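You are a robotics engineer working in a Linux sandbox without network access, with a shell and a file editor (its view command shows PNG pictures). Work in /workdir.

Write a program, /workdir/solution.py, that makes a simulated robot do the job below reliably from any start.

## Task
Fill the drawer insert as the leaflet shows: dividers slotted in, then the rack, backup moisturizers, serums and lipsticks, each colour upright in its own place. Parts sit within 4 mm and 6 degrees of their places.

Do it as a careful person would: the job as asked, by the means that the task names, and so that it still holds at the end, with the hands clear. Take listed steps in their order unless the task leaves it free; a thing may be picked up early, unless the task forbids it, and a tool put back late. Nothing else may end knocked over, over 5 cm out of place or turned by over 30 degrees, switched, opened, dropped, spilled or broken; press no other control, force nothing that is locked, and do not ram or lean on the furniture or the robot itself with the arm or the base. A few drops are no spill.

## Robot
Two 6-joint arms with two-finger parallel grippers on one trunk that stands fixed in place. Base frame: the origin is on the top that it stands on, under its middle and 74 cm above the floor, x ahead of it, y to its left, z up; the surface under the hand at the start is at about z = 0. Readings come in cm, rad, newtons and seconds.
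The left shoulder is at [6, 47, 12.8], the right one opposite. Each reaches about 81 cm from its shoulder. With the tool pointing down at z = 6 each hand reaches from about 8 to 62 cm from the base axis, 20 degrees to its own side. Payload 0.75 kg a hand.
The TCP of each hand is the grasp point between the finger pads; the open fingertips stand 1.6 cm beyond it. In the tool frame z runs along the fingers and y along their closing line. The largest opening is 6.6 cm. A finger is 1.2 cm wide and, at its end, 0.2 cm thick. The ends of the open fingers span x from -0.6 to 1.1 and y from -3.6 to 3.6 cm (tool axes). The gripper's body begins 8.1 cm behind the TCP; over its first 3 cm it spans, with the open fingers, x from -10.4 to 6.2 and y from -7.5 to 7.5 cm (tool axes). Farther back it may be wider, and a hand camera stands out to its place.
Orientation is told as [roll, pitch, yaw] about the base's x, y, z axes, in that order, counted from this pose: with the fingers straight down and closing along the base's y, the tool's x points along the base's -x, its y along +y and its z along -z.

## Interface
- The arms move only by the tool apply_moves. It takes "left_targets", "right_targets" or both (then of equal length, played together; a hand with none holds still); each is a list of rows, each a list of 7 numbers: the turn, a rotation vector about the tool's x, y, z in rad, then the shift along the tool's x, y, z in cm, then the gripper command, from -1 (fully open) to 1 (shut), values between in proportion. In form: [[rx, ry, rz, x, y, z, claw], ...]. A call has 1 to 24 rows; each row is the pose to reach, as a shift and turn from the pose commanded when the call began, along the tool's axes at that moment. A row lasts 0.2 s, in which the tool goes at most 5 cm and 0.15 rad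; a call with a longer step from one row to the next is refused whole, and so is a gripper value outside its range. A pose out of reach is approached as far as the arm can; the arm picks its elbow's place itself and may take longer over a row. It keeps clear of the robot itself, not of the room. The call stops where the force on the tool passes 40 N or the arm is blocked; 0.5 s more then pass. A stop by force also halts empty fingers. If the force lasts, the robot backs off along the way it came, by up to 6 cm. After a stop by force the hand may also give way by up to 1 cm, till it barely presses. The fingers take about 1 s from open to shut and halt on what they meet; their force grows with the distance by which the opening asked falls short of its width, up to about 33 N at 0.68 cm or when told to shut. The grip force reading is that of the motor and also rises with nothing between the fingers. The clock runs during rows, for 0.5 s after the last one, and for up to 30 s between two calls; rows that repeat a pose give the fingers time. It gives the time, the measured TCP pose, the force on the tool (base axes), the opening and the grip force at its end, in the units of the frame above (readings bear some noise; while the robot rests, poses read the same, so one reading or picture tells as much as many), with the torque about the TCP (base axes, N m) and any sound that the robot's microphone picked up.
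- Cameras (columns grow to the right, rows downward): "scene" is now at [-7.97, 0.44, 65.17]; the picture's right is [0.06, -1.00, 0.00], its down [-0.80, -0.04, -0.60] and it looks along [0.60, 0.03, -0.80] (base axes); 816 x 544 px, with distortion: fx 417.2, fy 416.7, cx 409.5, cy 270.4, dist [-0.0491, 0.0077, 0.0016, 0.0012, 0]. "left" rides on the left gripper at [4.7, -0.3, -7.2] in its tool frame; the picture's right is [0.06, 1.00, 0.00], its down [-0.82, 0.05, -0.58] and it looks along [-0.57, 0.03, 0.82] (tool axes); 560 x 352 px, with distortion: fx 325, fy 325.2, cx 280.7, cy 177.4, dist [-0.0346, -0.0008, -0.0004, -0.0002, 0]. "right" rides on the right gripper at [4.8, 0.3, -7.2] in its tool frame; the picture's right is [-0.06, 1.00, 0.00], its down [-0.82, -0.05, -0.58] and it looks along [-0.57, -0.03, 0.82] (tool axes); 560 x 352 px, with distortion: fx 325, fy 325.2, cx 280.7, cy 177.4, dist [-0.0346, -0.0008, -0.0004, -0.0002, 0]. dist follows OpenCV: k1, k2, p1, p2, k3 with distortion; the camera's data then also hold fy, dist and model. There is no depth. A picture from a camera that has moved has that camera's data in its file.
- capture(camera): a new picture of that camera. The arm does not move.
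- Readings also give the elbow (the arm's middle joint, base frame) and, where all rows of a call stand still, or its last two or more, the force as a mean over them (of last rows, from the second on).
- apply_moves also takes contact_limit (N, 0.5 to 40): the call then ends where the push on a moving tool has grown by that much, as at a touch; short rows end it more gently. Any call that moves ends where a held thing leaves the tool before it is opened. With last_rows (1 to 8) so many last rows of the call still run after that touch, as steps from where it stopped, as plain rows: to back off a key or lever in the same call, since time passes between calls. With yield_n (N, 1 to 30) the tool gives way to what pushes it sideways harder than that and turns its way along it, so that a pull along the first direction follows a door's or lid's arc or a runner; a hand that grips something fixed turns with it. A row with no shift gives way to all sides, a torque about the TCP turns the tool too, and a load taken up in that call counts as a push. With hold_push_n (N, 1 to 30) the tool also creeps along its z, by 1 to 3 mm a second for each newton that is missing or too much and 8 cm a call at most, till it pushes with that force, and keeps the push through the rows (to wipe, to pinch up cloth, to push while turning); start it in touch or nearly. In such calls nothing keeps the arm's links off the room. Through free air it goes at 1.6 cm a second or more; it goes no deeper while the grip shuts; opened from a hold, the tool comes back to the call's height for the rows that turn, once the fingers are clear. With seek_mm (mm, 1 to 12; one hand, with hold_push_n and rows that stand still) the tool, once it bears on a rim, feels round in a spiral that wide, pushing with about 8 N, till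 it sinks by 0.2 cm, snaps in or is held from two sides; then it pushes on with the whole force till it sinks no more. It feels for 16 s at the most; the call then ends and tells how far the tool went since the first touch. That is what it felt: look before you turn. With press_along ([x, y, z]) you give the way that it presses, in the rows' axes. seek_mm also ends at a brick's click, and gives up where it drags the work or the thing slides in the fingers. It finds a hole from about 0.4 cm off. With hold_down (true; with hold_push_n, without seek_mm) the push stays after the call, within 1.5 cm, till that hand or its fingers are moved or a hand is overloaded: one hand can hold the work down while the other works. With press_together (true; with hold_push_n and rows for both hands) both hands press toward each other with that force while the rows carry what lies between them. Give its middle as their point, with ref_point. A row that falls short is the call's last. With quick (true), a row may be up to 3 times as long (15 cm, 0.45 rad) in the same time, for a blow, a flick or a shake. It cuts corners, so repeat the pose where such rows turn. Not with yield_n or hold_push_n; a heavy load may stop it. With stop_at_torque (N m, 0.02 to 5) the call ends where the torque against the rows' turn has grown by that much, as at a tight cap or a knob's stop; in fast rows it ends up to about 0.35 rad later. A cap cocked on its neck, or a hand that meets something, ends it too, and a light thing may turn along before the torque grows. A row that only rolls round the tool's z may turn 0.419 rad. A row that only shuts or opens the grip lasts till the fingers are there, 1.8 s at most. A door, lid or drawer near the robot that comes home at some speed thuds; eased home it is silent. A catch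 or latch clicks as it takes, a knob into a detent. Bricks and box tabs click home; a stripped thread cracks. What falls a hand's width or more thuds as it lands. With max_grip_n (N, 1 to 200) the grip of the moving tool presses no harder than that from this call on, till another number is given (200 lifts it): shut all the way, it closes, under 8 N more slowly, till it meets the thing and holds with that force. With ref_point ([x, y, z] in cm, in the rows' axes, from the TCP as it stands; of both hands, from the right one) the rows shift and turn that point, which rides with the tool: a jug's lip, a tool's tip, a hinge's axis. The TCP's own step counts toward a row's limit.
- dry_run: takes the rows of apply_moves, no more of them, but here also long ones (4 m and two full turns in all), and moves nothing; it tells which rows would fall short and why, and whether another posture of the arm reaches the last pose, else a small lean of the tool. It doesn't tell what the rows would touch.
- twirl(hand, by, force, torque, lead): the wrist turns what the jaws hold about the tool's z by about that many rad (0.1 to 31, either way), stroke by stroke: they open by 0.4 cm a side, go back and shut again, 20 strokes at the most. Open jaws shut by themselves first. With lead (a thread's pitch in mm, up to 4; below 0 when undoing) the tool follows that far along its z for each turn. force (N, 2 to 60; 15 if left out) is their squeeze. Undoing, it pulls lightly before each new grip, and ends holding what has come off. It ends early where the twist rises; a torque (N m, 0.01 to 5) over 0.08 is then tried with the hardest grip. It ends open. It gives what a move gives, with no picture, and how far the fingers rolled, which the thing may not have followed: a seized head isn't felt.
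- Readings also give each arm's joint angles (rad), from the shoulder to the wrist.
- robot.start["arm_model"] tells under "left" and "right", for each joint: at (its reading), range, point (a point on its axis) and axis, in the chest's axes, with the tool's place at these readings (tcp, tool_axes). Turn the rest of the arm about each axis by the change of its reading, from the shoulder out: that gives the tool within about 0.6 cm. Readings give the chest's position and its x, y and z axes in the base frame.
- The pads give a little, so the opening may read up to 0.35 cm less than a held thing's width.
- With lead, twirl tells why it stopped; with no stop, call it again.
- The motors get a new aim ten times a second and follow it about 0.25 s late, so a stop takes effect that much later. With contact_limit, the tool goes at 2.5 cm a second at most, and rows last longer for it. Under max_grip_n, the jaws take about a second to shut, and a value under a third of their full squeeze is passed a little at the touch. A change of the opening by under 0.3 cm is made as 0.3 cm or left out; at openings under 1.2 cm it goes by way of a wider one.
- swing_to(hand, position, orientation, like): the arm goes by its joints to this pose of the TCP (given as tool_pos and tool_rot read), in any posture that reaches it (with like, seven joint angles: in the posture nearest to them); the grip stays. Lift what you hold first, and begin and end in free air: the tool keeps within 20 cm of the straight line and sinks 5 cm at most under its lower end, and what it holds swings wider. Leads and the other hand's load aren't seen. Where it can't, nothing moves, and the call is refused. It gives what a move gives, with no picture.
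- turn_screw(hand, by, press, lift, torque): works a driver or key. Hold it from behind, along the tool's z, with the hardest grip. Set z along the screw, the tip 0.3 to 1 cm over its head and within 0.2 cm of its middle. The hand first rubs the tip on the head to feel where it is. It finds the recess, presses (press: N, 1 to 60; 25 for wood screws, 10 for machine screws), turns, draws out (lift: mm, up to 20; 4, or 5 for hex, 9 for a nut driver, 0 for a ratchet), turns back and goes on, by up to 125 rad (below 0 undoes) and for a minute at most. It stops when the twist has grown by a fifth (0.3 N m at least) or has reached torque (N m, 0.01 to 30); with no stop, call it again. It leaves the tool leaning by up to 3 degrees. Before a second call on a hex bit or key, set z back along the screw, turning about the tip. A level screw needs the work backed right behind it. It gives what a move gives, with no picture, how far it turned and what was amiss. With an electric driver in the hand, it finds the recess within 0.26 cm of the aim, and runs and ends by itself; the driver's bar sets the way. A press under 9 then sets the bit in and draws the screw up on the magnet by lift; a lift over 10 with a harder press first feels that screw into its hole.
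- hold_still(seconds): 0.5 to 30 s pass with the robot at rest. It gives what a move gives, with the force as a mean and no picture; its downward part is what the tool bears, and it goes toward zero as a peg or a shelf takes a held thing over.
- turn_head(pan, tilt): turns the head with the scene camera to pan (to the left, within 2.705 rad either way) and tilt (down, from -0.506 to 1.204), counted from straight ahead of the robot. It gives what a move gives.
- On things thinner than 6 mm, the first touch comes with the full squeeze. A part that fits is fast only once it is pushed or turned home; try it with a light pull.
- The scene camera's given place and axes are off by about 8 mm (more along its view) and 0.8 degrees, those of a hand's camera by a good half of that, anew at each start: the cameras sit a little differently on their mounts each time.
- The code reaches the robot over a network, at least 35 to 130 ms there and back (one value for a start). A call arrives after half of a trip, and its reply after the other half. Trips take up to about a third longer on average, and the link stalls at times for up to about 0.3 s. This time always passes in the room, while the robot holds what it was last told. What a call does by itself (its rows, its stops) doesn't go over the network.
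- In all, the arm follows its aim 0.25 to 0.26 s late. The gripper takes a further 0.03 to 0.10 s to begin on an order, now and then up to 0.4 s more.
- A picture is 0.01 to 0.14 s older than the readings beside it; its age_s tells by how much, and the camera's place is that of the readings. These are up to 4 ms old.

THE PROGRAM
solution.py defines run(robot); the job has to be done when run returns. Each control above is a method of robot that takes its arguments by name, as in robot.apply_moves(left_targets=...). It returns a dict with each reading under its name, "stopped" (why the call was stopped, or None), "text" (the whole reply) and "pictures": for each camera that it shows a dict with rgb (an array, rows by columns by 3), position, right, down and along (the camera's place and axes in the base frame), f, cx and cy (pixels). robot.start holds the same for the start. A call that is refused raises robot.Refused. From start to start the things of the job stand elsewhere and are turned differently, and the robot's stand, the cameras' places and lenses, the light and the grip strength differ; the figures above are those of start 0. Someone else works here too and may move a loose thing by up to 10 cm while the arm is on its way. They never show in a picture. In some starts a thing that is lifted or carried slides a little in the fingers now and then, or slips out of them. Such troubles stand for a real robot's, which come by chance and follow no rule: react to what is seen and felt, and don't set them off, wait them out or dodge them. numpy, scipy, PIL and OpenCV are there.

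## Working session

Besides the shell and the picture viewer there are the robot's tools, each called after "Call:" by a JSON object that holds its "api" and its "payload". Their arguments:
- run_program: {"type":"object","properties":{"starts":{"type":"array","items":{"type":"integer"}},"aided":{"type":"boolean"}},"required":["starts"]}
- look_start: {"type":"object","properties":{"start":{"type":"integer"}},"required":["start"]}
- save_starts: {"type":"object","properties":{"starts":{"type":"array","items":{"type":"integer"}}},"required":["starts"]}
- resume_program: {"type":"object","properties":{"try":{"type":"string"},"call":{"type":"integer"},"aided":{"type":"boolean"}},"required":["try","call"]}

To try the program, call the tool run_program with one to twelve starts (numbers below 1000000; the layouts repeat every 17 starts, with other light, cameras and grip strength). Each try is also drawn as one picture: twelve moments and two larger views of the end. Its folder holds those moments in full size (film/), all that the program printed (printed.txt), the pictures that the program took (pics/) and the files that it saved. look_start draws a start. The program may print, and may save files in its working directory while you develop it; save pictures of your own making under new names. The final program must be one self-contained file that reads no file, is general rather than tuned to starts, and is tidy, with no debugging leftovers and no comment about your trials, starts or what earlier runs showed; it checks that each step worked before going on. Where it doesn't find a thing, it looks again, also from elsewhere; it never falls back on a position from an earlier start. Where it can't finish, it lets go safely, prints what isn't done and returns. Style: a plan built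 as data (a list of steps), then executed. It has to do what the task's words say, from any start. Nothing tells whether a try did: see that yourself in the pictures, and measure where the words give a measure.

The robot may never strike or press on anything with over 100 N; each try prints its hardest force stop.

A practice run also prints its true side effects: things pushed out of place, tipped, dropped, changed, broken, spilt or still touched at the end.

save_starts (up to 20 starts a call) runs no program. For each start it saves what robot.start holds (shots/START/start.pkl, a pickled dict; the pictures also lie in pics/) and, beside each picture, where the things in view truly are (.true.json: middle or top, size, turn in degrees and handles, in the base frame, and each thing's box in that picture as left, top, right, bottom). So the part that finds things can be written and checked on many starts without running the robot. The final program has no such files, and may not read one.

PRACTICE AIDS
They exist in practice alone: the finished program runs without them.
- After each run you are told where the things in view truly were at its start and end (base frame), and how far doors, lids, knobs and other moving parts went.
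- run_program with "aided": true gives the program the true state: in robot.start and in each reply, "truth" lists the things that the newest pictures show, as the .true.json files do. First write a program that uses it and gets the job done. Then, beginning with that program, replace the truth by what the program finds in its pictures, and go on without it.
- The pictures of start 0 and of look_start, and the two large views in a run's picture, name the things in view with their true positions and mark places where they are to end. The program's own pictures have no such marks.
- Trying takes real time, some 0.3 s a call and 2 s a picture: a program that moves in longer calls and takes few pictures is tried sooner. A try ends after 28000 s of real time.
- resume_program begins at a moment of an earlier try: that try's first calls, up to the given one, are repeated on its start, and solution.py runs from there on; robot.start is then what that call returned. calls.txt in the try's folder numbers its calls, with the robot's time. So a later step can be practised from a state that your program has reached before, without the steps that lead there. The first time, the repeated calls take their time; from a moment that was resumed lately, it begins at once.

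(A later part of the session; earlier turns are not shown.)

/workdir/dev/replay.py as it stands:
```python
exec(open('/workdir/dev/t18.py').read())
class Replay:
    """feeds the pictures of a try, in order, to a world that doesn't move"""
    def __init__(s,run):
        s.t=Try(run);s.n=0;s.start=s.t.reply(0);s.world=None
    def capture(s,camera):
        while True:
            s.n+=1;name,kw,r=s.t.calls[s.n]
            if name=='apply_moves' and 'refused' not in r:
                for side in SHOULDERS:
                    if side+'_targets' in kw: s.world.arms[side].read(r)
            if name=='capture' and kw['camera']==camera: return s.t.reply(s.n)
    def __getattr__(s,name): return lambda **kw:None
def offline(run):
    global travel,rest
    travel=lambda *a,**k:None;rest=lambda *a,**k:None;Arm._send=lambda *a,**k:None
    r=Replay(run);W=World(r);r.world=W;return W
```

```bash
cd /workdir; cat src/i_motion.py src/j_survey.py src/k_a_places.py src/k_grasps.py
```

```text
# ----------------------------------------------------------------------------
# Getting about without touching anything
# ----------------------------------------------------------------------------

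TALLEST = 11.0
ARM_GAP = 3.5
WRIST_REACH = 59.3
ELBOW_ROOM = 5.0


class Obstacles:
    """Distances from points to the things that stand around. Where one is missing, it may be anywhere."""

    def __init__(self, world, without=()):
        points = world.skins(without)
        self.world, self.tree, self.top = world, cKDTree(points), points[:, 2].max()
        self.fixed = cKDTree(np.concatenate([apply(T, shape.skin(1.0)) for shape, T in world.fixtures()]))

    def clearance(self, points, most=2.5):
        near = points[points[:, 2] < self.top + most]
        distances = [self.tree.query(near, distance_upper_bound=most)[0],
                     self.fixed.query(points, distance_upper_bound=most + 0.5)[0] - 0.3,
                     [most, self.world.wall - points[:, 1].max()]]
        return float(np.concatenate(distances).min())

    def headroom(self, points):
        """How far the points are above the ground, or above all that may stand there unseen."""
        if self.world.unexplored:
            return float(points[:, 2].min() - TALLEST)
        low = points[points[:, 2] < points[:, 2].min() + 2.0]
        return float(np.min(low[:, 2] - self.world.ground(low[:, :2])))


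def elbow_excess(world, arm, q):
    """By how much the upper arm leans back too far towards the wall."""
    room = world.wall - ELBOW_ROOM - SHOULDERS[arm.side][1]
    return max(0.0, -np.arcsin(min(1.0, room / (UPPER_ARM[2] * max(-np.sin(q[0]), 0.01)))) - q[1])


def off_wall(world, arm, q):
    return q + elbow_excess(world, arm, q) * np.array([0, 1, -1, 0, 0, 0])


def reachable(world, arm, q, margin=0.03):
    return leeway(q) > margin and q[2] < 2.8 and not elbow_excess(world, arm, q)


def raised(arm, q, rise):
    """The joints for the tool that much higher; it gives way towards the shoulder where the reach ends."""
    T = shifted(arm.tool_at(q), rise * UP)
    w = T[:3, 3] - WRIST * T[:3, 2] - SHOULDERS[arm.side]
    reach = max(WRIST_REACH, norm(w - rise * UP))
    excess = max(0.0, np.hypot(w[0], w[1]) - np.sqrt(max(reach ** 2 - w[2] ** 2, 1.0)))
    return np.clip(arm.solve(shifted(T, -excess * unit(w * [1, 1, 0]))), JOINT_LOW, JOINT_HIGH)


def moving_points(arm, q, whole=False):
    """Points on the arm and on what it holds."""
    points = [arm.skin(q, whole=whole)]
    if arm.load is not None:
        points.append(apply(arm.tool_at(q) @ arm.load.local, arm.load.shape.skin(0.6)))
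    return np.concatenate(points)


class Sweep:
    """The room that an arm takes up at some joint readings."""

    def __init__(self, arm, qs):
        self.tree = cKDTree(np.concatenate([moving_points(arm, q, whole=True)[::2] for q in qs]))

    def distance(self, arm, qs):
        """How near the other arm comes to it along a path."""
        return min(self.tree.query(moving_points(arm, q, whole=True)[::3], distance_upper_bound=8.0)[0].min() for q in qs)


def route(world, arm, goal):
    """The lowest clear path to these joints: straight up, across by the joints, and straight down."""
    obstacles = Obstacles(world)

    def room(q):
        points = moving_points(arm, q)
        return min(obstacles.clearance(points), obstacles.headroom(points))

    def climb(q, level):
        rise = level - moving_points(arm, q)[:, 2].min()
        return [q] + [off_wall(world, arm, raised(arm, q, rise * t)) for t in eased(int(rise / 3.0 + 2.0)) if rise > 0.5]

    for level in (0.0, 5.0, 7.5, 10.0, 13.0, 16.0, 20.0, 25.0, 31.0):
        up, down = climb(arm.q, level), climb(goal, level)
        across = [up[-1]] + [off_wall(world, arm, q) for q in arm.sweep(down[-1], up[-1])]
        probes = [(a + b) / 2 for a, b in zip(across, across[1:])] + across
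        if all(room(q) > 1.8 for q in probes) and all(room(q) > min(room(way[0]) - 0.2, 1.0) for way in (up, down) for q in way):
            return up[1:] + (across if len(up) > 1 else across[1:]) + (down[::-1] if len(down) > 1 else [])
    raise Trouble(f'no clear way for the {arm.side} arm')


def travel(world, arm, goal, ahead=()):
    """Takes an arm to these joints. The other one first makes way for that, and for the joints that lie ahead."""
    path = route(world, arm, goal)
    other = world.other(arm)
    if Sweep(other, [other.q]).distance(arm, path + list(ahead)) < ARM_GAP:
        rest(world, other)
    if Sweep(other, [other.q]).distance(arm, path + list(ahead)) < 0.5 * ARM_GAP:
        raise Trouble('the arms are in the way of each other')
    arm.sag = 0.5 * arm.sag
    arm.follow(path)


def outward(arm, p, lean=0.0, turn=0.0):
    """A tool pose that faces away from the shoulder, with the fingers leaning outward."""
    return pose(p, rot_z(heading(p - SHOULDERS[arm.side]) + turn) @ rot_y(-lean) @ TOOL_DOWN)


def rest_joints(arm):
    return backward(arm.side, outward(arm, SHOULDERS[arm.side] * [1.0, 0.9, 0.0] + [17.0, 0.0, 28.0]))


def rest(world, arm):
    if norm(arm.q - rest_joints(arm)) > 0.2:
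        arm.follow(route(world, arm, rest_joints(arm)))


def viewpoints(world, arm, target, distance, tilt, turn):
    """Joints at which the hand's camera looks at a point, about so far tilted from straight down."""
    obstacles, target = Obstacles(world), np.asarray(target, float)
    for more, share in product((0.0, 0.15, 0.3), (1.0, 0.6)):
        R = outward(arm, target, tilt + more - angle_between(arm.camera.local[:3, 2], UP), turn * share)[:3, :3]
        camera = pose(R=R) @ arm.camera.local
        for reach in distance * np.array([1.0, 1.1, 0.9, 1.2, 1.35]):
            q = arm.solve(pose(target - reach * camera[:3, 2] - camera[:3, 3], R))
            if reachable(world, arm, q, 0.05):
                points = arm.skin(q)
                if obstacles.headroom(points) > 2.0 and obstacles.clearance(points, 4.0) >= 4.0:
                    yield q
# ----------------------------------------------------------------------------
# Getting to know the arms and the table
# ----------------------------------------------------------------------------

HEAD_TILT = 0.95
LANDMARKS = ('mat', 'insert', 'rack', 'long holder', 'long divider')

# Views for the left arm, mirrored for the right one: (distance, tilt, turn) and (x, y) of what is looked at.
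INSERT_VIEWS = ((32.0, 0.6, 0.0), (32.0, 0.7, 0.7), (34.0, 0.85, -0.5))
TABLE_VIEWS = (((42.0, 22.0), (32.0, 0.6, -0.7)), ((36.0, 40.0), (36.0, 0.3, 0.3)), ((20.0, 14.0), (36.0, 0.5, 0.0)))
FURTHER_VIEWS = (((40.0, 46.0), (30.0, 0.25, -0.8)), ((26.0, 30.0), (30.0, 0.2, 1.0)), ((14.0, 24.0), (30.0, 0.3, 0.0)),
                 ((46.0, 14.0), (30.0, 0.3, 0.3)))


def look_from(world, arm, target, how):
    """Takes a picture of a point with the hand's camera, if the arm can."""
    distance, tilt, turn = how
    q = next(viewpoints(world, arm, target, distance, tilt, turn * arm.sign), None)
    note('VIEWPOINT', arm.side, np.array(target), how, q)  #DBG
    if q is None:
        return []
    travel(world, arm, q)
    return world.look(arm.side)


def look_around(world, arm, stations):
    views = []
    for (x, y), how in stations:
        views += look_from(world, arm, (x, y * arm.sign, 2.0), how)
    rest(world, arm)
    return views


def calibrate(world, arm):
    """Learns where the camera sits on the hand from the fingers, and where the arm truly is from the insert."""
    seen = []
    for how in INSERT_VIEWS:
        views = look_from(world, arm, world.insert.middle + SHOULDERS[arm.side] * [0.0, 0.1, 0.0], how)
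        if views and not seen:
            for gap in (4.3, 2.3, FULL_GAP):
                arm.set_gap(gap)
                views = world.look(arm.side)
                fit = world.fit(views, arm.fingers.values())
                note('FINGERS', arm.side, fit.support())  #DBG
        if views:
            fit = world.fit(views, world.known([world.mat]), 4, 3 if seen else 12)
            note('SEARCH', 'CALIBRATE', arm.side, *fit.support(), norm(fit.moved), arm.joints.local)  #DBG
            seen += views
    return seen


def survey(world):
    for arm in world.arms.values():
        rest(world, arm)
    world.aim_head(0.0, HEAD_TILT)
    world.find([thing for thing in world.things.values() if thing.kind in LANDMARKS], world.look('scene'))
    close, views, world.rack.found = [], [], False
    for arm in world.arms.values():
        close += calibrate(world, arm)
        views += look_around(world, arm, TABLE_VIEWS)
    world.check_way_round(world.insert, close)
    views += world.look('scene')
    world.fit_mat(views, world.mat.T)
    missing = world.find([thing for thing in world.things.values() if not thing.found], views)
    for thing in world.of_kind('short divider'):
        world.fit(close, [thing])
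        world.check_way_round(thing, close + views)
    world.unexplored = False
    return missing
# ----------------------------------------------------------------------------
# Where the leaflet puts the parts
# ----------------------------------------------------------------------------

CELLS = (10.65, 3.55, -3.55, -10.65)
LONG_ROWS, SHORT_ROW, JAR_ROW, SERUM_ROW, RACK_ROW = (2.85, -3.14), 2.74, 6.25, -0.16, -6.85
ACROSS = rot_z(np.pi / 2)


class Place(namedtuple('Place', 'base seat entry')):
    """A thing's pose in the frame of a base, and the height above it at which the thing first meets walls."""

    def at(self, rise):
        return self.base.T @ shifted(self.seat, rise * UP)


def in_insert(world, x, y, R=None):
    return Place(world.insert, pose((x, y, FLOOR), R), RIM - FLOOR)


def in_rack(world, hole):
    return Place(world.rack, pose((hole * HOLE_PITCH, 0.0, HOLE_FLOOR)), RACK_HEIGHT - HOLE_FLOOR)


def in_holder(world, kind):
    """The long holder's slots: a long divider stands in both bars, a short one in either, and either way round."""
    holder = HOLDERS['long holder']
    ways = [(0.0, 0.0)] if kind == holder.holds else product((holder.bars, -holder.bars), (0.0, np.pi))
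    return [Place(world.things['long holder'], pose((x, y, 0.0), rot_z(yaw)), HOLDER_HEIGHT) for (x, yaw), y in product(ways, holder.slots)]


def is_free(world, thing, place):
    return cKDTree(world.skins([thing, place.base])).query(apply(place.at(0.0), thing.shape.skin(0.6)))[0].min() > 0.6
# ----------------------------------------------------------------------------
# Choosing an arm and a grasp
# ----------------------------------------------------------------------------

# The thing's width, the opening to approach with, how far the tips pass a spot, the spots (x, z),
# and how far above its seat the thing is let go.
Grip = namedtuple('Grip', 'width opening depth spots drop')
GRIPS = {
    'long divider': Grip(2 * DIVIDER_HALF, 1.8, 0.7, [(-1.2, 1.6), (1.2, 1.6)], 0.0),
    'short divider': Grip(2 * DIVIDER_HALF, 1.8, 0.7, [(-2.6, 1.7), (-1.9, 1.7), (2.4, 1.7), (3.2, 1.7)], 0.0),
    'rack': Grip(2 * RACK_HALF[1], 6.2, 0.6, [(0.0, 3.4), (0.0, 3.6)], 0.6),
    'jar': Grip(5.4, FULL_GAP, 0.7, [(0.0, 3.95), (0.0, 4.25)], 0.05),
    'serum': Grip(3.58, 5.0, 0.7, [(0.0, 4.1)], 0.0),
    'lipstick': Grip(1.84, 3.2, 0.35, [(0.0, 5.2)], 0.1),
}
LEANS = np.radians([0, 10, -10, 20, -20, 30, -30, 38, -38, 45, -45, 52, -52, 60, -60, 90, -90])
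STEEPEST_LEAN = 1.06
ROUND_SPINS = 16
LIFT = 4.5
LEAST_CLEARANCE = 0.2
MOVE_COST = 4.0

# A hold is a grasp on a thing at one place. T is the thing's pose, turned to whichever of its like sides suits.
Hold = namedtuple('Hold', 'cost T')
Move = namedtuple('Move', 'cost arm grasp start place')


def grasps(thing):
    """Poses of the tool in the thing's frame at which the thing stays clear of the palm."""
    grip, palm = GRIPS[thing.kind], cKDTree(PALM.skin(0.6))
    flips = (0.0, np.pi) if KINDS[thing.kind].turns == 1 else (0.0,)
    poses = [pose((x, 0, z), rot_z(flip) @ rot_y(-lean) @ TOOL_DOWN) @ pose(grip.depth * UP - TIP[:3, 3])
             for (x, z), lean, flip in product(grip.spots, LEANS, flips)]
    return [G for G in poses if palm.query(apply(inverse(G), thing.shape.skin(0.6)))[0].min() > 0.8]


def like_poses(thing, T):
    """The poses that can't be told from this one. The first pose of a round thing has its y level."""
    turns = KINDS[thing.kind].turns
    if not turns and T[2, 2] < 0.99:
        T = T @ pose(R=rot_z(np.arctan2(T[2, 1], T[2, 0])))
    return [T @ pose(R=rot_z(a)) for a in np.linspace(0, 2 * np.pi, turns or ROUND_SPINS, endpoint=False)]


class Planner:
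    """Finds the cheapest way to bring a thing to a goal, if need be by way of places where it is set down."""

    def __init__(self, world, thing):
        self.world, self.thing, self.obstacles = world, thing, Obstacles(world, [thing])
        self.grip = GRIPS[thing.kind]
        self.grasps, self.skin = grasps(thing), hand_skin(self.grip.opening)
        self.keys, self._holds = list(product(world.arms.values(), range(len(self.grasps)))), {}

    def strain(self, arm, tool):
        """How awkward a pose is for an arm."""
        lean = angle_between(tool[:3, 2], -UP)
        if lean > STEEPEST_LEAN or abs(tool[2, 1]) > 0.3:
            return np.inf
        q, above = arm.solve(tool), arm.solve(shifted(tool, LIFT * UP))
        if not (reachable(self.world, arm, q, 0.08) and reachable(self.world, arm, above, 0.05)):
            return np.inf
        return (lean / 0.6) ** 2 + 8 * max(0.0, 1.0 - above[2]) ** 2 + 8 * max(0.0, 0.3 - leeway(q)) ** 2 + 0.12 * (q[5] ** 2 + q[3] ** 2)

    def crowding(self, tool):
        """How near the open hand comes to anything else."""
        points = apply(tool, self.skin)
        low = points[points[:, 2] < 4.0]
        heights = np.r_[low[:, 2] - self.world.ground(low[:, :2]), 9.0]
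        clearance = self.obstacles.clearance(points, 1.2)
        return 5 * (1.2 - clearance) ** 2 if min(clearance, heights.min()) > LEAST_CLEARANCE else np.inf

    def hold(self, T, key):
        if (T.tobytes(), key) not in self._holds:
            arm, grasp = key[0], self.grasps[key[1]]
            best = Hold(np.inf, None)
            for strain, like in sorted(((self.strain(arm, like @ grasp), like) for like in like_poses(self.thing, T)), key=lambda x: x[0]):
                if strain >= best.cost:
                    break
                best = min(best, Hold(strain + self.crowding(like @ grasp), like), key=lambda hold: hold.cost)
            self._holds[T.tobytes(), key] = best
        return self._holds[T.tobytes(), key]

    def move(self, start, place):
        """The best way to do it with one grasp."""
        best, goal = Move(np.inf, None, None, None, None), place.at(self.grip.drop)
        for key in self.keys:
            there = self.hold(goal, key)
            if MOVE_COST + there.cost < best.cost:
                here = self.hold(start, key)
                if MOVE_COST + here.cost + there.cost < best.cost:
                    turned = place._replace(seat=place.seat @ inverse(goal) @ there.T)
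                    best = Move(MOVE_COST + here.cost + there.cost, key[0], self.grasps[key[1]], here.T, turned)
        return best

    def first_move(self, place, stops):
        """The first move of the cheapest way. stops yields the places for the last stop, and for the one before."""
        best = self.move(self.thing.T, place)
        onward, total = [(0.0, place)], best.cost
        for moves, group in enumerate(stops, 2):
            if total < moves * (MOVE_COST + 0.5):
                break
            group = [(min(cost + self.move(stop.at(0.0), then).cost for cost, then in onward), stop) for stop in group]
            for cost, stop in sorted(group, key=lambda pair: pair[0]):
                if cost + MOVE_COST < total:
                    move = self.move(self.thing.T, stop)
                    total, best = min((total, best), (cost + move.cost, move), key=lambda pair: pair[0])
                    onward.append((cost, stop))
        note('MOVE', self.thing.name, total, best.cost, best.arm and (best.arm.side, best.grasp[:3, 3], best.place.at(0)[:3, 3]))  #DBG
        if best.arm is None:
            raise Trouble(f'neither hand can get at the {self.thing.name}')
        return best


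def free_spots(world, thing, count):
    """Level places with room around them, where both arms reach."""
    grid = np.array(list(product(np.arange(13.0, 34.0, 1.5), np.arange(-25.0, 40.0, 1.5))))
    ring = np.array([(np.cos(a), np.sin(a)) for a in np.arange(8) * np.pi / 4]) * (thing.shape.high[0] + 1.2)
    levels = world.ground((grid[:, None] + ring).reshape(-1, 2)).reshape(len(grid), -1)
    points = np.c_[grid, levels[:, 0]]
    room = cKDTree(world.skins([thing])[:, :2]).query(grid)[0]
    merit = np.minimum(room, 7.0) - 0.08 * np.hypot(grid[:, 0] - 22.0, grid[:, 1])
    merit[(np.ptp(levels, axis=1) > 0.05) | (levels[:, 0] > 1.3 * MAT_HEIGHT) | (room < thing.shape.high[0] + 1.5)] = -np.inf
    for _ in range(count):
        best = int(np.argmax(merit))
        if merit[best] > -np.inf:
            yield points[best]
        merit[np.linalg.norm(grid - grid[best], axis=1) < 10.0] = -np.inf


def stops(world, thing):
    """Where a thing may be set down on its way: upright, and before that lying with its foot away from a shoulder."""
    if thing.kind.endswith('divider'):
        yield [place for place in in_holder(world, thing.kind) if is_free(world, thing, place)]
    elif not KINDS[thing.kind].turns:
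        spots, stance, on_mat = list(free_spots(world, thing, 3)), KINDS[thing.kind].stances[1], inverse(world.mat.T)
        yield [Place(world.mat, on_mat @ pose(p), 0.0) for p in spots]
        yield [Place(world.mat, on_mat @ pose(p + stance.lift * UP, rot_z(heading(shoulder - p)) @ stance.R) @ pose(-thing.shape.middle), 0.0)
               for p in spots[:2] for shoulder in SHOULDERS.values()]
```

```bash
cd /workdir; cat src/l_a_watching.py src/l_b_skills.py src/m_plan.py; cat dev/x_all.py dev/debug.py dev/build.py dev/r.py
```

```text
# ----------------------------------------------------------------------------
# Watching the work
# ----------------------------------------------------------------------------

STIRRED = spread((0.12, 0.12, 0.02), (0.002, 0.002, 0.008))
SLID = spread((0.06, 0.01, 0.06), (0.004, 0.015, 0.002))
SLIPPED = spread((0.4, 0.02, 0.6), (0.01, 0.12, 0.005))
WATCH_POSTS = list(product((27.0, 34.0), (0.5, 0.8, 1.1), (-1.2, -0.8, -0.4, 0.0, 0.4)))


def corners(thing):
    """The corners of a thing's underside, or two points of its axis if it is round."""
    if not KINDS[thing.kind].turns:
        return np.array([0 * UP, 0.5 * thing.shape.high[2] * UP])
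    return np.array(list(product(*zip(thing.shape.low[:2], thing.shape.high[:2]), [0.0])))


def nearby(world, thing):
    return [t for t in world.known([world.mat]) if norm(t.middle - thing.middle) < 4.0 + t.shape.radius]


class Lookout:
    """Judges from where the other hand best sees a held thing against the base that it goes into."""

    def __init__(self, world, worker, tool, base):
        self.world, self.worker, self.watcher = world, worker, world.other(worker)
        self.held, self.base = Placed(worker.load.shape, tool @ worker.load.local), Placed(base.shape, base.T)
        self.scene = [Placed(t.shape, t.T) for t in world.known([worker.load])] + [self.held] + worker.parts(worker.solve(tool))
        self.known = np.linalg.inv(spread(0.3, 0.03)) + self._information(worker.side, tool @ worker.camera.local, self.scene)

    def _information(self, camera, T, scene):
        view, parts = View(self.world.robot.start['pictures'][camera], Placed(None, T)), []
        for placed in (self.held, self.base):
            J = Edges(view, placed, scene, 8.0).slopes()[0] @ lever(placed.T[:3, 3] - self.held.T[:3, 3])
            parts.append(J.T @ J * 30 / (30 + len(J)) + 1e-4 * np.eye(6))
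        return parts[0] @ np.linalg.solve(sum(parts), parts[1])

    def doubt(self, q):
        """How uncertain the thing's corners are with the watcher at these joints."""
        scene, camera = self.scene + self.watcher.parts(q), self.watcher.tool_at(q) @ self.watcher.camera.local
        cov = np.linalg.inv(self.known + self._information(self.watcher.side, camera, scene)
                            + self._information('scene', self.world.head.T, scene))
        levers = [lever(self.held.T[:3, :3] @ corner)[:3] for corner in corners(self.worker.load)]
        return np.sqrt(max(np.trace(L @ cov @ L.T) for L in levers))

    def take_post(self, corridor, enough):
        """Moves the watcher to a better post, clear of the worker's corridor, unless it sees well enough."""
        world, watcher, now = self.world, self.watcher, self.doubt(self.watcher.q)
        note('POST', 'now', now, enough)  #DBG
        if now < enough:
            return
        target, taken = apply(self.held.T, self.held.shape.middle), Sweep(self.worker, corridor)
        posts = [q for distance, tilt, turn in WATCH_POSTS
                 for q in islice(viewpoints(world, watcher, target, distance, tilt, turn * watcher.sign), 1)]
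        posts = sorted(((self.doubt(q), q) for q in posts if taken.distance(watcher, [q]) > ARM_GAP), key=lambda post: post[0])
        note('POST', np.array([p[0] for p in posts]))  #DBG
        for doubt, q in posts[:4]:
            if doubt < 0.85 * now:
                path = route(world, watcher, q)
                if Sweep(self.worker, [self.worker.q]).distance(watcher, path) > ARM_GAP:
                    return watcher.follow(path)
# ----------------------------------------------------------------------------
# Picking up and setting down
# ----------------------------------------------------------------------------

HOVER, BRINK = 5.0, 2.4


def stray(points, T, goal):
    """How far points of a thing are from where they are at the goal: across at most, and each in height."""
    miss = apply(T, points) - apply(goal, points)
    return np.linalg.norm(miss[:, :2], axis=1).max(), miss[:, 2]


def settle(arm, tool, points, bound, learns=(0.8, 0.5, 0.4, 0.3, 0.3)):
    """Brings the tool to a pose, again and again until these points of it are within a bound. Tells if it had to move."""
    for count, learn in enumerate(learns):
        across, heights = stray(points, arm.tool.T, tool)
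        note('SETTLE', across, np.abs(heights).max(), (1000 * arm.sag).round())  #DBG
        if across < bound * (1 + 0.1 * count) and np.abs(heights).max() < 0.15 + bound:
            break
        arm.approach(tool, learn)
    return count > 0


def pick(world, move, thing):
    arm, grip, tips = move.arm, GRIPS[thing.kind], TIP[None, :3, 3]
    thing.put(move.start)
    q = arm.solve(thing.T @ move.grasp)
    travel(world, arm, raised(arm, q, HOVER), [q])
    world.weigh(world.look(arm.side, 'scene'), thing, nearby(world, thing), [(thing.T, STIRRED)])
    report(world, 'hover', thing)  #DBG
    arm.set_gap(grip.opening)
    settle(arm, shifted(thing.T @ move.grasp, BRINK * UP), tips, 0.15)
    arm.follow(arm.line(thing.T @ move.grasp, 0.6))
    note('REACHED', offset(arm.tool.T, thing.T @ move.grasp))  #DBG
    arm.set_gap(0.0)
    note('GRIPPED', thing.name, arm.gap, offset(arm.tool.T, thing.T @ move.grasp))  #DBG
    if abs(arm.gap - grip.width + 0.15) > 0.3:
        arm.set_gap(grip.opening)
        raise Trouble(f'the fingers missed the {thing.name}')
    take_hold(world, arm, thing, move.grasp)
    arm.follow(arm.line(shifted(arm.tool.T, LIFT * UP), 1.0))


def take_hold(world, arm, thing, grasp):
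    """The fingers have drawn the thing into their middle and turned it square to them."""
    thing.attach(arm.tool)
    arm.load = thing
    spot = apply(inverse(thing.local), TIP[:3, 3]) * [1.0, 0.0, 1.0]
    thing.loosen(spread((0.04, 0.3, 0.04), (0.05, 0.01, 0.05)))
    square = offset(pose(R=grasp[:3, :3].T), thing.local)
    J = np.zeros((3, len(world.beliefs.cov)))
    J[:, thing.slot] = lever(thing.local[:3, :3] @ spot)[[1, 3, 5]]
    world.beliefs.observe(J, np.array([-apply(thing.local, spot)[1], square[3], square[5]]), np.diag([0.04, 0.012, 0.008]) ** 2)


# Heights over the entry: where a thing is lined up, and how far it is pressed to find the mouth.
POISE, PRESS = 0.5, -0.7
SEARCH = [(0.0, 0.0)] * 2 + [(0.0, 0.1), (0.0, -0.1), (0.12, 0.0), (-0.12, 0.0), (0.0, 0.2), (0.0, -0.2)]
TOLERANCES = {'long divider': 0.08, 'short divider': 0.07, 'rack': 0.08, 'lipstick': 0.1, 'jar': 0.12, 'serum': 0.12}


class Placing:
    """Sets the thing that an arm holds into a place."""

    def __init__(self, world, arm, place):
        self.world, self.arm, self.place, self.thing = world, arm, place, arm.load
        self.grip, self.bound = GRIPS[self.thing.kind], TOLERANCES[self.thing.kind] if place.entry else 0.4

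    def tool(self, height, aside=(0.0, 0.0)):
        """The tool's pose with the thing so high over the entry."""
        return self.place.at(self.place.entry + height) @ pose((*aside, 0.0)) @ inverse(self.thing.local)

    def look(self, doubt, touched=False):
        """Returns how high the thing's corners are above their seat."""
        world, thing = self.world, self.thing
        if touched and self.place.entry:
            self.place.base.loosen(STIRRED)
        views = world.look(self.arm.side, world.other(self.arm).side, 'scene')
        world.weigh(views, thing, nearby(world, thing), [(thing.T, doubt), (thing.T, SLIPPED)])
        report(world, 'down' if touched else 'above', thing, self.place.base, self.place.seat)  #DBG
        return stray(corners(thing), thing.T, self.place.at(0.0))[1]

    def slide(self, tool):
        self.arm.follow(self.arm.line(tool, 0.4))
        note('DOWN', offset(self.arm.tool.T, tool), self.arm.force)  #DBG

    def line_up(self, aside):
        points = apply(self.thing.local, corners(self.thing))
        if settle(self.arm, self.tool(POISE, aside), points, self.bound) and self.place.entry:
            self.look(0.3 * SLID)
            settle(self.arm, self.tool(POISE, aside), points, self.bound, (0.3,) * 7)

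    def enter(self, aside):
        """One try at getting it in. Tells whether it is down on its seat."""
        self.line_up(aside)
        if self.place.entry:
            self.slide(self.tool(PRESS, aside))
            if self.look(9 * SLID, True).max() > self.place.entry - 0.35:
                return False
        self.slide(self.tool(self.grip.drop - self.place.entry - 0.05))
        return self.look(9 * SLID, True).max() < self.grip.drop + 0.6

    def carry(self):
        arm, above = self.arm, self.arm.solve(self.tool(1.6))
        corridor = [raised(arm, above, 3.0), above, arm.solve(self.tool(-self.place.entry))]
        travel(self.world, arm, above, corridor)
        if self.place.entry:
            Lookout(self.world, arm, self.tool(0.0), self.place.base).take_post(corridor, 0.5 * self.bound)
        self.look(SLID)

    def let_go(self):
        arm, thing = self.arm, self.thing
        arm.set_gap(self.grip.opening)
        arm.load = None
        thing.attach(self.place.base)
        arm.follow(arm.line(shifted(arm.tool.T, (LIFT + 1.0) * UP), 1.0))
        arm.set_gap(FULL_GAP)
        views = self.world.look(arm.side, self.world.other(arm).side, 'scene')
        fallen = pose(np.r_[thing.T[:2, 3], self.place.at(0.0)[2, 3]], self.place.at(0.0)[:3, :3])
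        self.world.weigh(views, thing, nearby(self.world, thing), [(fallen, spread((0.15, 0.15, 0.08), 0.01))])
        report(self.world, 'left', thing, self.place.base, self.place.seat)  #DBG

    def run(self):
        self.carry()
        for aside in SEARCH:
            if self.enter(aside):
                return self.let_go()
            note('AGAIN')  #DBG
            self.arm.follow(self.arm.line(self.tool(1.2), 0.8))
            self.look(4 * SLID, True)
        raise Trouble(f'the {self.thing.name} does not go in')
# ----------------------------------------------------------------------------
# The job
# ----------------------------------------------------------------------------

# A step puts one of the parts whose names begin with part into a place.
Step = namedtuple('Step', 'part place')


def make_plan(world):
    plan = [Step('long divider', in_insert(world, x, 0.0, ACROSS)) for x in LONG_ROWS]
    plan += [Step('short divider', in_insert(world, SHORT_ROW, y)) for y in SHORT_GROOVES]
    plan += [Step('rack', in_insert(world, RACK_ROW, 0.0, ACROSS))]
    for colours, kind, row in ((JARS, 'jar', JAR_ROW), (SERUMS, 'serum', SERUM_ROW)):
        plan += [Step(f'{colour} {kind}', in_insert(world, row, y)) for colour, y in zip(colours, CELLS)][::-1]
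    return plan + [Step(f'{colour} lipstick', in_rack(world, 2 - k)) for k, colour in enumerate(LIPSTICKS)]


def sits(thing, place):
    """Whether a thing is in a place, with a margin on what the job allows."""
    misses = [offset(thing.T, T) for T in like_poses(thing, place.at(0.0))]
    tilt = angle_between(thing.T[:3, 2], place.at(0.0)[:3, 2])
    return norm(thing.middle - apply(place.at(0.0), thing.shape.middle)) < 0.32 and tilt < 0.08 and (not KINDS[thing.kind].turns or min(norm(m[3:]) for m in misses) < 0.08)


def do_step(world, step):
    parts = [t for t in world.known() if t.name.startswith(step.part) and not t.placed]
    thing = min(parts, key=lambda t: norm(t.middle - step.place.at(0.0)[:3, 3]))
    checkpoint(world, thing.name)  #DBG
    for _ in range(4):
        move = Planner(world, thing).first_move(step.place, stops(world, thing))
        pick(world, move, thing)
        Placing(world, move.arm, move.place).run()
        if sits(thing, step.place):
            thing.placed = True
            thing.put(min(like_poses(thing, thing.T), key=lambda T: norm(offset(T, step.place.at(0.0)))))
            return
def run(robot):
    world=World(robot)
    if _RESUME: revive(world,_RESUME[0])
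    else: print('missing',[t.name for t in survey(world)])
    for step in make_plan(world):
        if any(t.placed and t.name.startswith(step.part) and norm(t.T[:3,3]-step.place.at(0)[:3,3])<1 for t in world.known()): continue
        try: do_step(world,step)
        except (Trouble,ValueError) as e:
            print(step.part,e);note('TROUBLE',e)
            if any(a.load for a in world.arms.values()): break
    checkpoint(world,'end')
    for arm in world.arms.values():
        if not arm.load: rest(world,arm)
    print('not placed',[t.name for t in world.things.values() if t.kind in GRIPS and not t.placed])
import pickle as _pickle, time as _time
_LOG=[None];_REC=[None];_RESUME=[]
def note(*a):
    if _LOG[0] is None: _LOG[0]=open('notes.txt','w')
    with np.printoptions(precision=3,suppress=True,linewidth=250):
        print(f'[{_REC[0].n}]',*[round(float(x),3) if isinstance(x,float) else x for x in a if not(isinstance(x,str) and '_tool_pos' in x)],file=_LOG[0],flush=True)
_TRUE_NAMES={'insert':'drawer insert','jar':'backup moisturizer','serum':'face serum','rack':'lipstick rack'}
def true_of(thing):
    c=[t for t in _REC[0].truth if t['name']==_TRUE_NAMES.get(thing.kind,thing.kind)]
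    t=min(c,key=lambda t:norm(t['centre']-thing.middle),default=None)
    return t if t and norm(t['centre']-thing.middle)<2.5 else None
def report(world,label,thing,base=None,seat=None):
    out=[]
    if base is not None:
        d=offset(inverse(base.T)@thing.T,seat);out+=['off seat',d[:3].round(2),np.degrees(d[3:]).round(1),'sd',np.sqrt(np.diag(world.beliefs.doubt(thing,base)))[:3].round(2)]
    t,i=true_of(thing),true_of(world.insert)
    if t and i:
        out+=['belief-truth',(thing.middle-world.insert.middle-np.array(t['centre'])+i['centre']).round(2),'true',t['centre'],t['yaw'],t['tilt'],'insert',i['centre'],i['yaw']]
    note('REPORT',label,thing.name,*out)
def snapshot(world):
    F=world.beliefs.frames;ix=lambda f:None if f is None else F.index(f)
    return dict(cov=world.beliefs.cov.copy(),frames=[(ix(f.parent),f.local) for f in F],shots=[ix(f) for f in world.shots],
        things={n:{k:v for k,v in vars(t).items() if k not in('beliefs','parent','shape','local','slot')} for n,t in world.things.items()},
        arms={s:(a.q,a.sag,a.aim,a.claw,a.gap,ix(a.load),None) for s,a in world.arms.items()},room=world.room,unexplored=world.unexplored,random=_pickle.dumps(world.random))
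def revive(world,s):
    F=world.beliefs.frames;fr=lambda i:None if i is None else F[i]
    world.beliefs.cov=s['cov'].copy()
    for f,(p,l) in zip(F,s['frames']): f.parent,f.local=fr(p),l
    world.shots=[F[i] for i in s['shots']]
    for n,v in s['things'].items(): vars(world.things[n]).update(v)
    for k,a in world.arms.items(): a.joints.q,a.sag,a.aim,a.claw,a.gap,l,_=s['arms'][k];a.load=fr(l)
    world.room,world.unexplored,world.random=s['room'],s['unexplored'],_pickle.loads(s['random'])
def checkpoint(world,label):
    note('CHECKPOINT',label,'cpu',_time.process_time())
    if _REC[0].f: _pickle.dump(snapshot(world),open(f'ck_{_REC[0].n}.pkl','wb'))
class Recorder:
    def __init__(s,robot):
        s.r=robot;s.Refused=robot.Refused;s.start=robot.start;s.f=open('replies.pkl','wb');s.n=0;s.truth=[]
        if not _RESUME: s.keep('start',{},robot.start)
        else:
            for c in _RESUME[1]: _pickle.dump(c,s.f)
            s.n=len(_RESUME[1])-1;s.start=dict(_RESUME[1][0][2])
            s.start['pictures']={c:dict(p,rgb=np.zeros((544,816,3) if c=='scene' else (352,560,3),np.uint8)) for c,p in s.start['pictures'].items()}
    def keep(s,name,kw,reply):
        r=dict(reply);r['pictures']={c:{k:v for k,v in p.items() if k!='rgb'} for c,p in (reply.get('pictures') or {}).items()}
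        if r.get('truth') and 'scene' in r['pictures']: s.truth=r['truth']['things'] if isinstance(r['truth'],dict) else r['truth']
        _pickle.dump((name,kw,r),s.f);s.f.flush()
    def __getattr__(s,name):
        def call(**kw):
            s.n+=1
            try: reply=getattr(s.r,name)(**kw)
            except s.Refused as e:
                s.keep(name,kw,dict(refused=str(e)));raise
            s.keep(name,kw,reply);return reply
        return call
_run=run
def run(robot):
    _REC[0]=Recorder(robot)
    _run(_REC[0])
"""build.py [final | experiment.py]"""
import glob,sys,ast
s=''.join(open(f).read().rstrip('\n')+'\n\n\n' for f in sorted(glob.glob('/workdir/src/*.py'))).rstrip('\n')+'\n'
if sys.argv[1:]==['final']: s=''.join(l for l in s.splitlines(True) if not l.rstrip().endswith('#DBG'))
else: s+=''.join('\n'+open(f).read() for f in sys.argv[1:])+'\n'+open('/workdir/dev/debug.py').read()
ast.parse(s);open('/workdir/solution.py','w').write(s);print(len(s.splitlines()),'lines')
"""r.py RUN N [experiment]: builds a solution.py that goes on from checkpoint N of that try"""
import sys,subprocess,base64,pickle,zlib
run,n=sys.argv[1],int(sys.argv[2])
subprocess.run(['python3','/workdir/dev/build.py',sys.argv[3] if len(sys.argv)>3 else '/workdir/dev/x_all.py'])
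blob=base64.b64encode(zlib.compress(open(f'/workdir/runs/{run}/ck_{n}.pkl','rb').read())).decode()
calls=[]
with open(f'/workdir/runs/{run}/replies.pkl','rb') as f:
    while len(calls)<=n: calls.append(pickle.load(f))
open('/workdir/solution.py','a').write(f'''
import base64 as _b,zlib as _z
_RESUME[:]=[_pickle.loads(_z.decompress(_b.b64decode({blob!r}))),_pickle.loads(_z.decompress(_b.b64decode({base64.b64encode(zlib.compress(pickle.dumps(calls))).decode()!r})))]
''')
```

```bash
cd /workdir; cp -r src bak/src_007; cat dev/lib.py | head -80; cat dev/rerun.py dev/t30.py dev/n.sh; python3 - <<'E'
import pickle
calls=[]
with open('runs/013_start5/replies.pkl','rb') as f:
    while True:
        try: calls.append(pickle.load(f))
        except EOFError: break
k=0
for i,(n,kw,r) in enumerate(calls):
    if 'out of reach' in r.get('text',''):
        print(i,n,len(list(kw.values())[0]),r['stopped'],'|',r['text'][:700].split('left_tool_pos')[0]);k+=1
        if k>1: break
print(list(calls[i][2].keys()))
E
```

```text
import glob,os,pickle,sys,time,json
sys.path.insert(0,'/workdir/dev')
for _f in sorted(glob.glob('/workdir/src/*.py')): exec(compile(open(_f).read(),_f,'exec'))
np.set_printoptions(precision=3,suppress=True,linewidth=170)
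def draw(view,edges,scale=2,flip=None,crop=None,gamma=1):
    im=np.ascontiguousarray((255*(np.clip(view.rgb[...,::-1],0,255)/255)**gamma).astype(np.uint8))
    im=cv2.resize(im,None,fx=scale,fy=scale,interpolation=cv2.INTER_CUBIC)
    for e in edges:
        if e.view is not view: continue
        px=view.project(apply(e.thing.T,e.points))[0]; s=e.support() if hasattr(e,'weight') else np.ones(len(px))
        for p,k in zip(px,s):
            cv2.circle(im,tuple(int(v) for v in np.round(((p+.5)*scale-.5)*16)),10 if scale<3 else 18,(0,255,0) if k>.4 else (0,0,255),-1,cv2.LINE_AA,4)
    if crop is not None: im=im[int(crop[1]*scale):int(crop[3]*scale),int(crop[0]*scale):int(crop[2]*scale)]
    if view.size[0]<600 if flip is None else flip: im=im[::-1,::-1]
    return np.ascontiguousarray(im)
def render(view,scene,scale=1,alpha=.5,flip=None,gamma=1):
    """picture with the outlines of the rendered models"""
    W,H=(view.size*scale).astype(int);px=(np.stack(np.meshgrid(np.arange(W),np.arange(H)),-1).reshape(-1,2)+.5)/scale-.5
    r=[cast(scene,view.T[:3,3],view.rays(c)) for c in np.array_split(px,max(1,len(px)//30000))]
    d,m,n,o=[np.concatenate(x) for x in zip(*r)];lab=(o*64+m).reshape(H,W);n=n.reshape(H,W,3)
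    ed=np.zeros((H,W),bool)
    ed[1:]|=(lab[1:]!=lab[:-1])|(np.sum(n[1:]*n[:-1],2)<.6);ed[:,1:]|=(lab[:,1:]!=lab[:,:-1])|(np.sum(n[:,1:]*n[:,:-1],2)<.6)
    im=draw(view,[],scale,False,None,gamma)[:H,:W];im[ed]=im[ed]*(1-alpha)+np.array([0,255,0])*alpha
    if view.size[0]<600 if flip is None else flip: im=im[::-1,::-1]
    return np.ascontiguousarray(im)
def tile(ims,cols,out):
    ims=list(ims);H=max(i.shape[0] for i in ims);W=max(i.shape[1] for i in ims)
    ims=[np.pad(i,((0,H-i.shape[0]),(0,W-i.shape[1]),(0,0))) for i in ims]
    while len(ims)%cols: ims.append(ims[0]*0)
    cv2.imwrite(out,np.vstack([np.hstack(ims[i:i+cols]) for i in range(0,len(ims),cols)]))
def bundle(P,sig,build,items,iters=8,widths=(3,2.5,2,1.5,1.2,1,.8,.8),step=4):
    """Fits shape parameters. build(P)->{key:Shape}; items: (beliefs, [(view,thing)], scene()); things carry .key"""
    P0=dict(P);keys=[k for k in P if sig.get(k,.3)>0];n=len(keys)
    Ls=[]
    for B,_,_ in items:
        w,V=np.linalg.eigh(B.cov);Ls.append([V[:,w>1e-10]*np.sqrt(w[w>1e-10]),np.zeros((w>1e-10).sum())])
    for it in range(iters):
        w=widths[min(it,len(widths)-1)]
        S=build(P); D=[build({**P,k:P[k]+1e-5}) for k in keys]
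        A=np.diag([1/sig.get(k,.3)**2 for k in keys]);b=A@np.array([P0[k]-P[k] for k in keys]);back=[];sup=[]
        for (B,pairs,scene),Lu in zip(items,Ls):
            L,u=Lu;H=np.eye(len(u));g=-u.copy();C=np.zeros((len(u),n))
            for f in B.frames:
                if getattr(f,'key',None) in S: f.shape=S[f.key]
            for v,th in pairs:
                e=Edges(v,th,scene(v),step)
                if len(e)<5: continue
                e.search(int(3*w+2)); miss=e.misses();Jt,Jc=e.slopes(); J=(Jt@th.jacobian()+Jc@v.frame.jacobian())@L
                Jp=np.zeros((len(e),n))
                if getattr(th,'key',None) in S:
                  eye=apply(inverse(th.T),v.T[:3,3]);base=th.shape.outline(eye)[0]
                  for k,Sk in enumerate(D):
                    o=Sk[th.key].outline(eye)[0]
                    if len(o)==len(base): Jp[:,k]=np.sum(((o-base)[e.index]/1e-5)@th.T[:3,:3].T*Jt[:,:3],1)
                  sup.append(e.support().mean())
                Jp[np.abs(Jp)>1e3]=0
                p=e.weight*np.exp(-.5*(miss/w)**2);p/=p.sum(1,keepdims=True)+OUTLIER
                W=p.sum(1)[:,None];r=(p*miss).sum(1)
                H+=(J*W).T@J;g+=J.T@r;C+=(J*W).T@Jp;A+=(Jp*W).T@Jp;b+=Jp.T@r
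            Hi=np.linalg.inv(H);A-=C.T@Hi@C;b-=C.T@Hi@g;back.append((B,Lu,Hi,g,C))
        d=np.linalg.solve(A,b)*1.2
        for k,x in zip(keys,d): P[k]+=x
        for B,Lu,Hi,g,C in back: du=Hi@(g-C@d);Lu[1]+=du;B.correct(Lu[0]@du)
    S=build(P)
    for B,_,_ in items:
        for f in B.frames:
            if getattr(f,'key',None) in S: f.shape=S[f.key]
    print('support',round(np.mean(sup),3),{k:round(float(P[k]),3) for k in keys})
    return P
def note(*a): pass
class Try:
    """the recorded calls of a try; reply(n) has its pictures loaded"""
    def __init__(s,run):
        s.dir=glob.glob(f'/workdir/runs/{run}/')[0];s.calls=[]
        with open(s.dir+'replies.pkl','rb') as f:
            try:
                while 1: s.calls.append(pickle.load(f))
            except (EOFError,pickle.UnpicklingError): pass
        files=sorted(glob.glob(s.dir+'pics/*.png'),key=lambda f:int(os.path.basename(f).split('_')[0]));s.files={}
        for c in('left','right','scene'):
"""rerun(run, n) -> world as at checkpoint n, with a robot that replays the try from there"""
exec(open('/workdir/dev/lib.py').read())
run=None;exec(open('/workdir/dev/debug.py').read())
QUIET=[False]
def note(*a):
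    if not QUIET[0] and a[0] not in('move','PIC'):
        print(f'[{_REC[0].n}]',*[round(float(x),3) if isinstance(x,float) else x for x in a if not(isinstance(x,str) and '_tool_pos' in x)])
class End(BaseException): pass
class Player:
    class Refused(Exception): pass
    def __init__(s,run,n,until=10**6): s.t=Try(run);s.n=n;s.start=s.t.reply(0);s.f=None;s.truth=[];s.until=until
    def __getattr__(s,name):
        def call(**kw):
            s.n+=1
            if s.n>=len(s.t.calls) or s.n>s.until: raise End('end')
            nm,k,_=s.t.calls[s.n]
            if nm!=name or k.get('camera')!=kw.get('camera') or set(k)!=set(kw): raise End(f'call {s.n} was {nm} {list(k)}, now {name} {list(kw)}')
            r=s.t.reply(s.n)
            if r.get('truth') and 'scene' in r['pictures']: s.truth=r['truth']['things'] if isinstance(r['truth'],dict) else r['truth']
            return r
        return call
def rerun(run,n=0,until=10**6):
    _REC[0]=p=Player(run,n,until);W=World(p)
    if n: revive(W,pickle.load(open(f'/workdir/runs/{run}/ck_{n}.pkl','rb')))
    return W
exec(open('/workdir/dev/replay.py').read())
def checkpoint(*a): pass
for run in sys.argv[1:]:
  W=offline(run);survey(W);print(run)
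  for step in make_plan(W):
    parts=[t for t in W.known() if t.name.startswith(step.part) and not t.placed]
    if not parts: continue
    thing=min(parts,key=lambda t:norm(t.middle-step.place.at(0.0)[:3,3]));out=[];t=time.time()
    for k in range(4):
        try: m=Planner(W,thing).first_move(step.place,stops(W,thing))
        except Trouble: out.append('IMPOSSIBLE');break
        lean=lambda T:round(np.degrees(np.arccos(-(T@m.grasp)[2,2])))
        out.append(f'{m.arm.side[0]} {m.cost:.1f} {lean(m.start)}/{lean(m.place.at(0))}');thing.local=m.place.at(0)
        if sits(thing,step.place): break
    thing.local=step.place.at(0);thing.placed=True
    print(''.join(w[:2] for w in thing.name.split()),*out,'(%.0fs)'%(time.time()-t),end=' | ')
  print()
#!/bin/bash
# n.sh RUN FROM TO [grep -v pattern]
awk -v a=$2 -v b=$3 '{n=substr($1,2)+0} n>=a&&n<=b' /workdir/runs/$1/notes.txt | grep -v -E "\] (PIC|move|ATTEMPT${4:+|$4})" | sed 's/long divider /LD/g; s/short divider /SD/g;s/  */ /g; s/\[ /[/g; s/ \]/]/g; s/REPORT //; s/belief-truth/b-t/; s/ sd \[[^]]*\]//; s/off seat/off/; s/\([^0-9]\)0\./\1./g' | cut -c1-200
408 apply_moves 9 None | time: 646.8

409 apply_moves 8 None | time: 648.4

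['stopped', 'text', 'time', 'left_tool_pos', 'left_tool_rot', 'left_ft_force', 'left_moment', 'left_finger_gap', 'left_grip_force', 'left_joint angles', 'left_elbow', 'left hand out of reach, approached as far as the arm can', 'right_tool_pos', 'right_tool_rot', 'right_ft_force', 'right_moment', 'right_finger_gap', 'right_grip_force', 'right_joint angles', 'right_elbow', "left joints allow a turn about the tool's z of", 'chest position', 'chest axes', 'head pan, tilt', 'truth', 'pictures']
```

```bash
cd /workdir; python3 - <<'E'
import pickle
calls=[]
with open('runs/013_start5/replies.pkl','rb') as f:
    while True:
        try: calls.append(pickle.load(f))
        except EOFError: break
for i in (408,409,410,411):
    n,kw,r=calls[i]
    print(i,[ (k,v) for k,v in r.items() if 'reach' in k or 'allow' in k], r.get('left_tool_pos'))
print(calls[408][2]['text'])
E
sed -n 80,120p dev/lib.py; cat dev/replay.py | head -40; cat dev/t39.py | head -30
```

```text
408 [('left hand out of reach, approached as far as the arm can', "row 3 (row 3: the arm would meet the robot's body; short by 0.5 cm and 0.0 rad)"), ("left joints allow a turn about the tool's z of", [0.524, 0.0])] [20.18, 43.31, 10.04]
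409 [('left hand out of reach, approached as far as the arm can', "row 5 (row 5: the arm would meet the robot's body; short by 0.5 cm and 0.0 rad)"), ("left joints allow a turn about the tool's z of", [0.524, -5.411])] [19.94, 43.57, 10.08]
410 [('left hand out of reach, approached as far as the arm can', "row 7 (row 7: the arm would meet the robot's body; short by 0.3 cm and 0.0 rad)"), ("left joints allow a turn about the tool's z of", [0.524, -5.411])] [19.55, 43.36, 10.28]
411 [("left joints allow a turn about the tool's z of", [2.618, -3.491])] [39.7, 36.74, 17.24]
time: 646.8
left_tool_pos: [20.18, 43.31, 10.04]
left_tool_rot: [0.052, -0.35, -2.19]
left_ft_force: [0.5, -0.5, 6.8]
left_moment: [-0.17, 0.34, -0.08]
left_finger_gap: 6.6
left_grip_force: 0.0
left_joint angles: [-0.141, -0.511, 0.0, 2.534, 0.295, 1.337, -2.424]
left_elbow: [-3.4, 45.71, 41.9]
left hand out of reach, approached as far as the arm can: row 3 (row 3: the arm would meet the robot's body; short by 0.5 cm and 0.0 rad)
right_tool_pos: [44.57, -20.7, 14.78]
right_tool_rot: [0.042, -0.513, 1.43]
right_ft_force: [-1.7, -1.1, 0.4]
right_moment: [-0.08, 0.06, 0.03]
right_finger_gap: 6.6
right_grip_force: 0.0
right_joint angles: [0.408, 0.23, 0.0, 1.625, 0.517, 1.096, -1.229]
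right_elbow: [17.59, -42.0, 40.59]
left joints allow a turn about the tool's z of: [0.524, 0.0]
chest position: [-0.0, 0.01, 12.79]
chest axes: [[1.0, 0.0, 0.0], [0.0, 1.0, 0.0], [0.0, 0.0, 1.0]]
head pan, tilt: [0.0, 0.949]
        for c in('left','right','scene'):
            mine=[f for f in files if f.endswith(c+'.png')];want=[n for n,k in enumerate(s.calls) if c in k[2].get('pictures',{})]
            s.files.update({(n,c):f for n,f in zip(want,mine)})
    def reply(s,n):
        r=dict(s.calls[n][2])
        r['pictures']={c:dict(p,rgb=cv2.imread(s.files[n,c])[...,::-1].copy()) for c,p in r.get('pictures',{}).items()}
        return r
    def pics(s):
        return [(int(w[0][1:-1]),w[2],w[3]) for w in map(str.split,open(s.dir+'notes.txt')) if w[1]=='PIC']
exec(open('/workdir/dev/t18.py').read())
class Replay:
    """feeds the pictures of a try, in order, to a world that doesn't move"""
    def __init__(s,run):
        s.t=Try(run);s.n=0;s.start=s.t.reply(0);s.world=None
    def capture(s,camera):
        while True:
            s.n+=1;name,kw,r=s.t.calls[s.n]
            if name=='apply_moves' and 'refused' not in r:
                for side in SHOULDERS:
                    if side+'_targets' in kw: s.world.arms[side].read(r)
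            if name=='capture' and kw['camera']==camera: return s.t.reply(s.n)
    def __getattr__(s,name): return lambda **kw:None
def offline(run):
    global travel,rest
    travel=lambda *a,**k:None;rest=lambda *a,**k:None;Arm._send=lambda *a,**k:None
    r=Replay(run);W=World(r);r.world=W;return W
exec(open('/workdir/dev/lib.py').read())
import re,collections
D=pickle.load(open('/workdir/runs/014_start5/probe.pkl','rb'))
print(collections.Counter(re.sub(r'-?[\d.]+','#',d[3])[:150] for d in D).most_common(8))
feet=cKDTree(np.concatenate([s.skin(.5) for s in FEET]))
rows=[]
for side,Ts,gap,text in D:
    m=re.search(r'row (\d+)[^;]*body',text)
    if 'row' in text and not m and 'short' in text: continue
    k=int(m[1])-1 if m else len(Ts)-1
    if k<8: continue
    def cl(T):
        S=hand_skin(gap);P=apply(T,S);d=feet.query(P)[0];u=cKDTree(apply(links(side,backward(side,T))[0],LIMBS[0].skin(1.))).query(P)[0];j=d.argmin()
        return d.min(),u.min(),(P[j]-SHOULDERS[side]*[1,1,0])*[1,np.sign(SHOULDERS[side][1]),1],S[j]
    if m: rows.append((1,side,cl(Ts[k]),cl(Ts[k-1])[0],Ts[k][:3,3]))
    else: rows.append((0,side,min((cl(T) for T in Ts[8:]),key=lambda c:c[0]),0,Ts[-1][:3,3]))
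for r in sorted([r for r in rows if r[0]],key=lambda r:-r[2][0])[:22]: print('X',r[1][0],'%.1f up %.1f'%r[2][:2],r[2][2].round(1),r[2][3].round(1),'before %.1f'%r[3],r[4].round(0))
print(sorted(round(r[2][0],1).item() for r in rows if not r[0])[:50]);print(sorted(round(r[2][0],1).item() for r in rows if r[0]))
```

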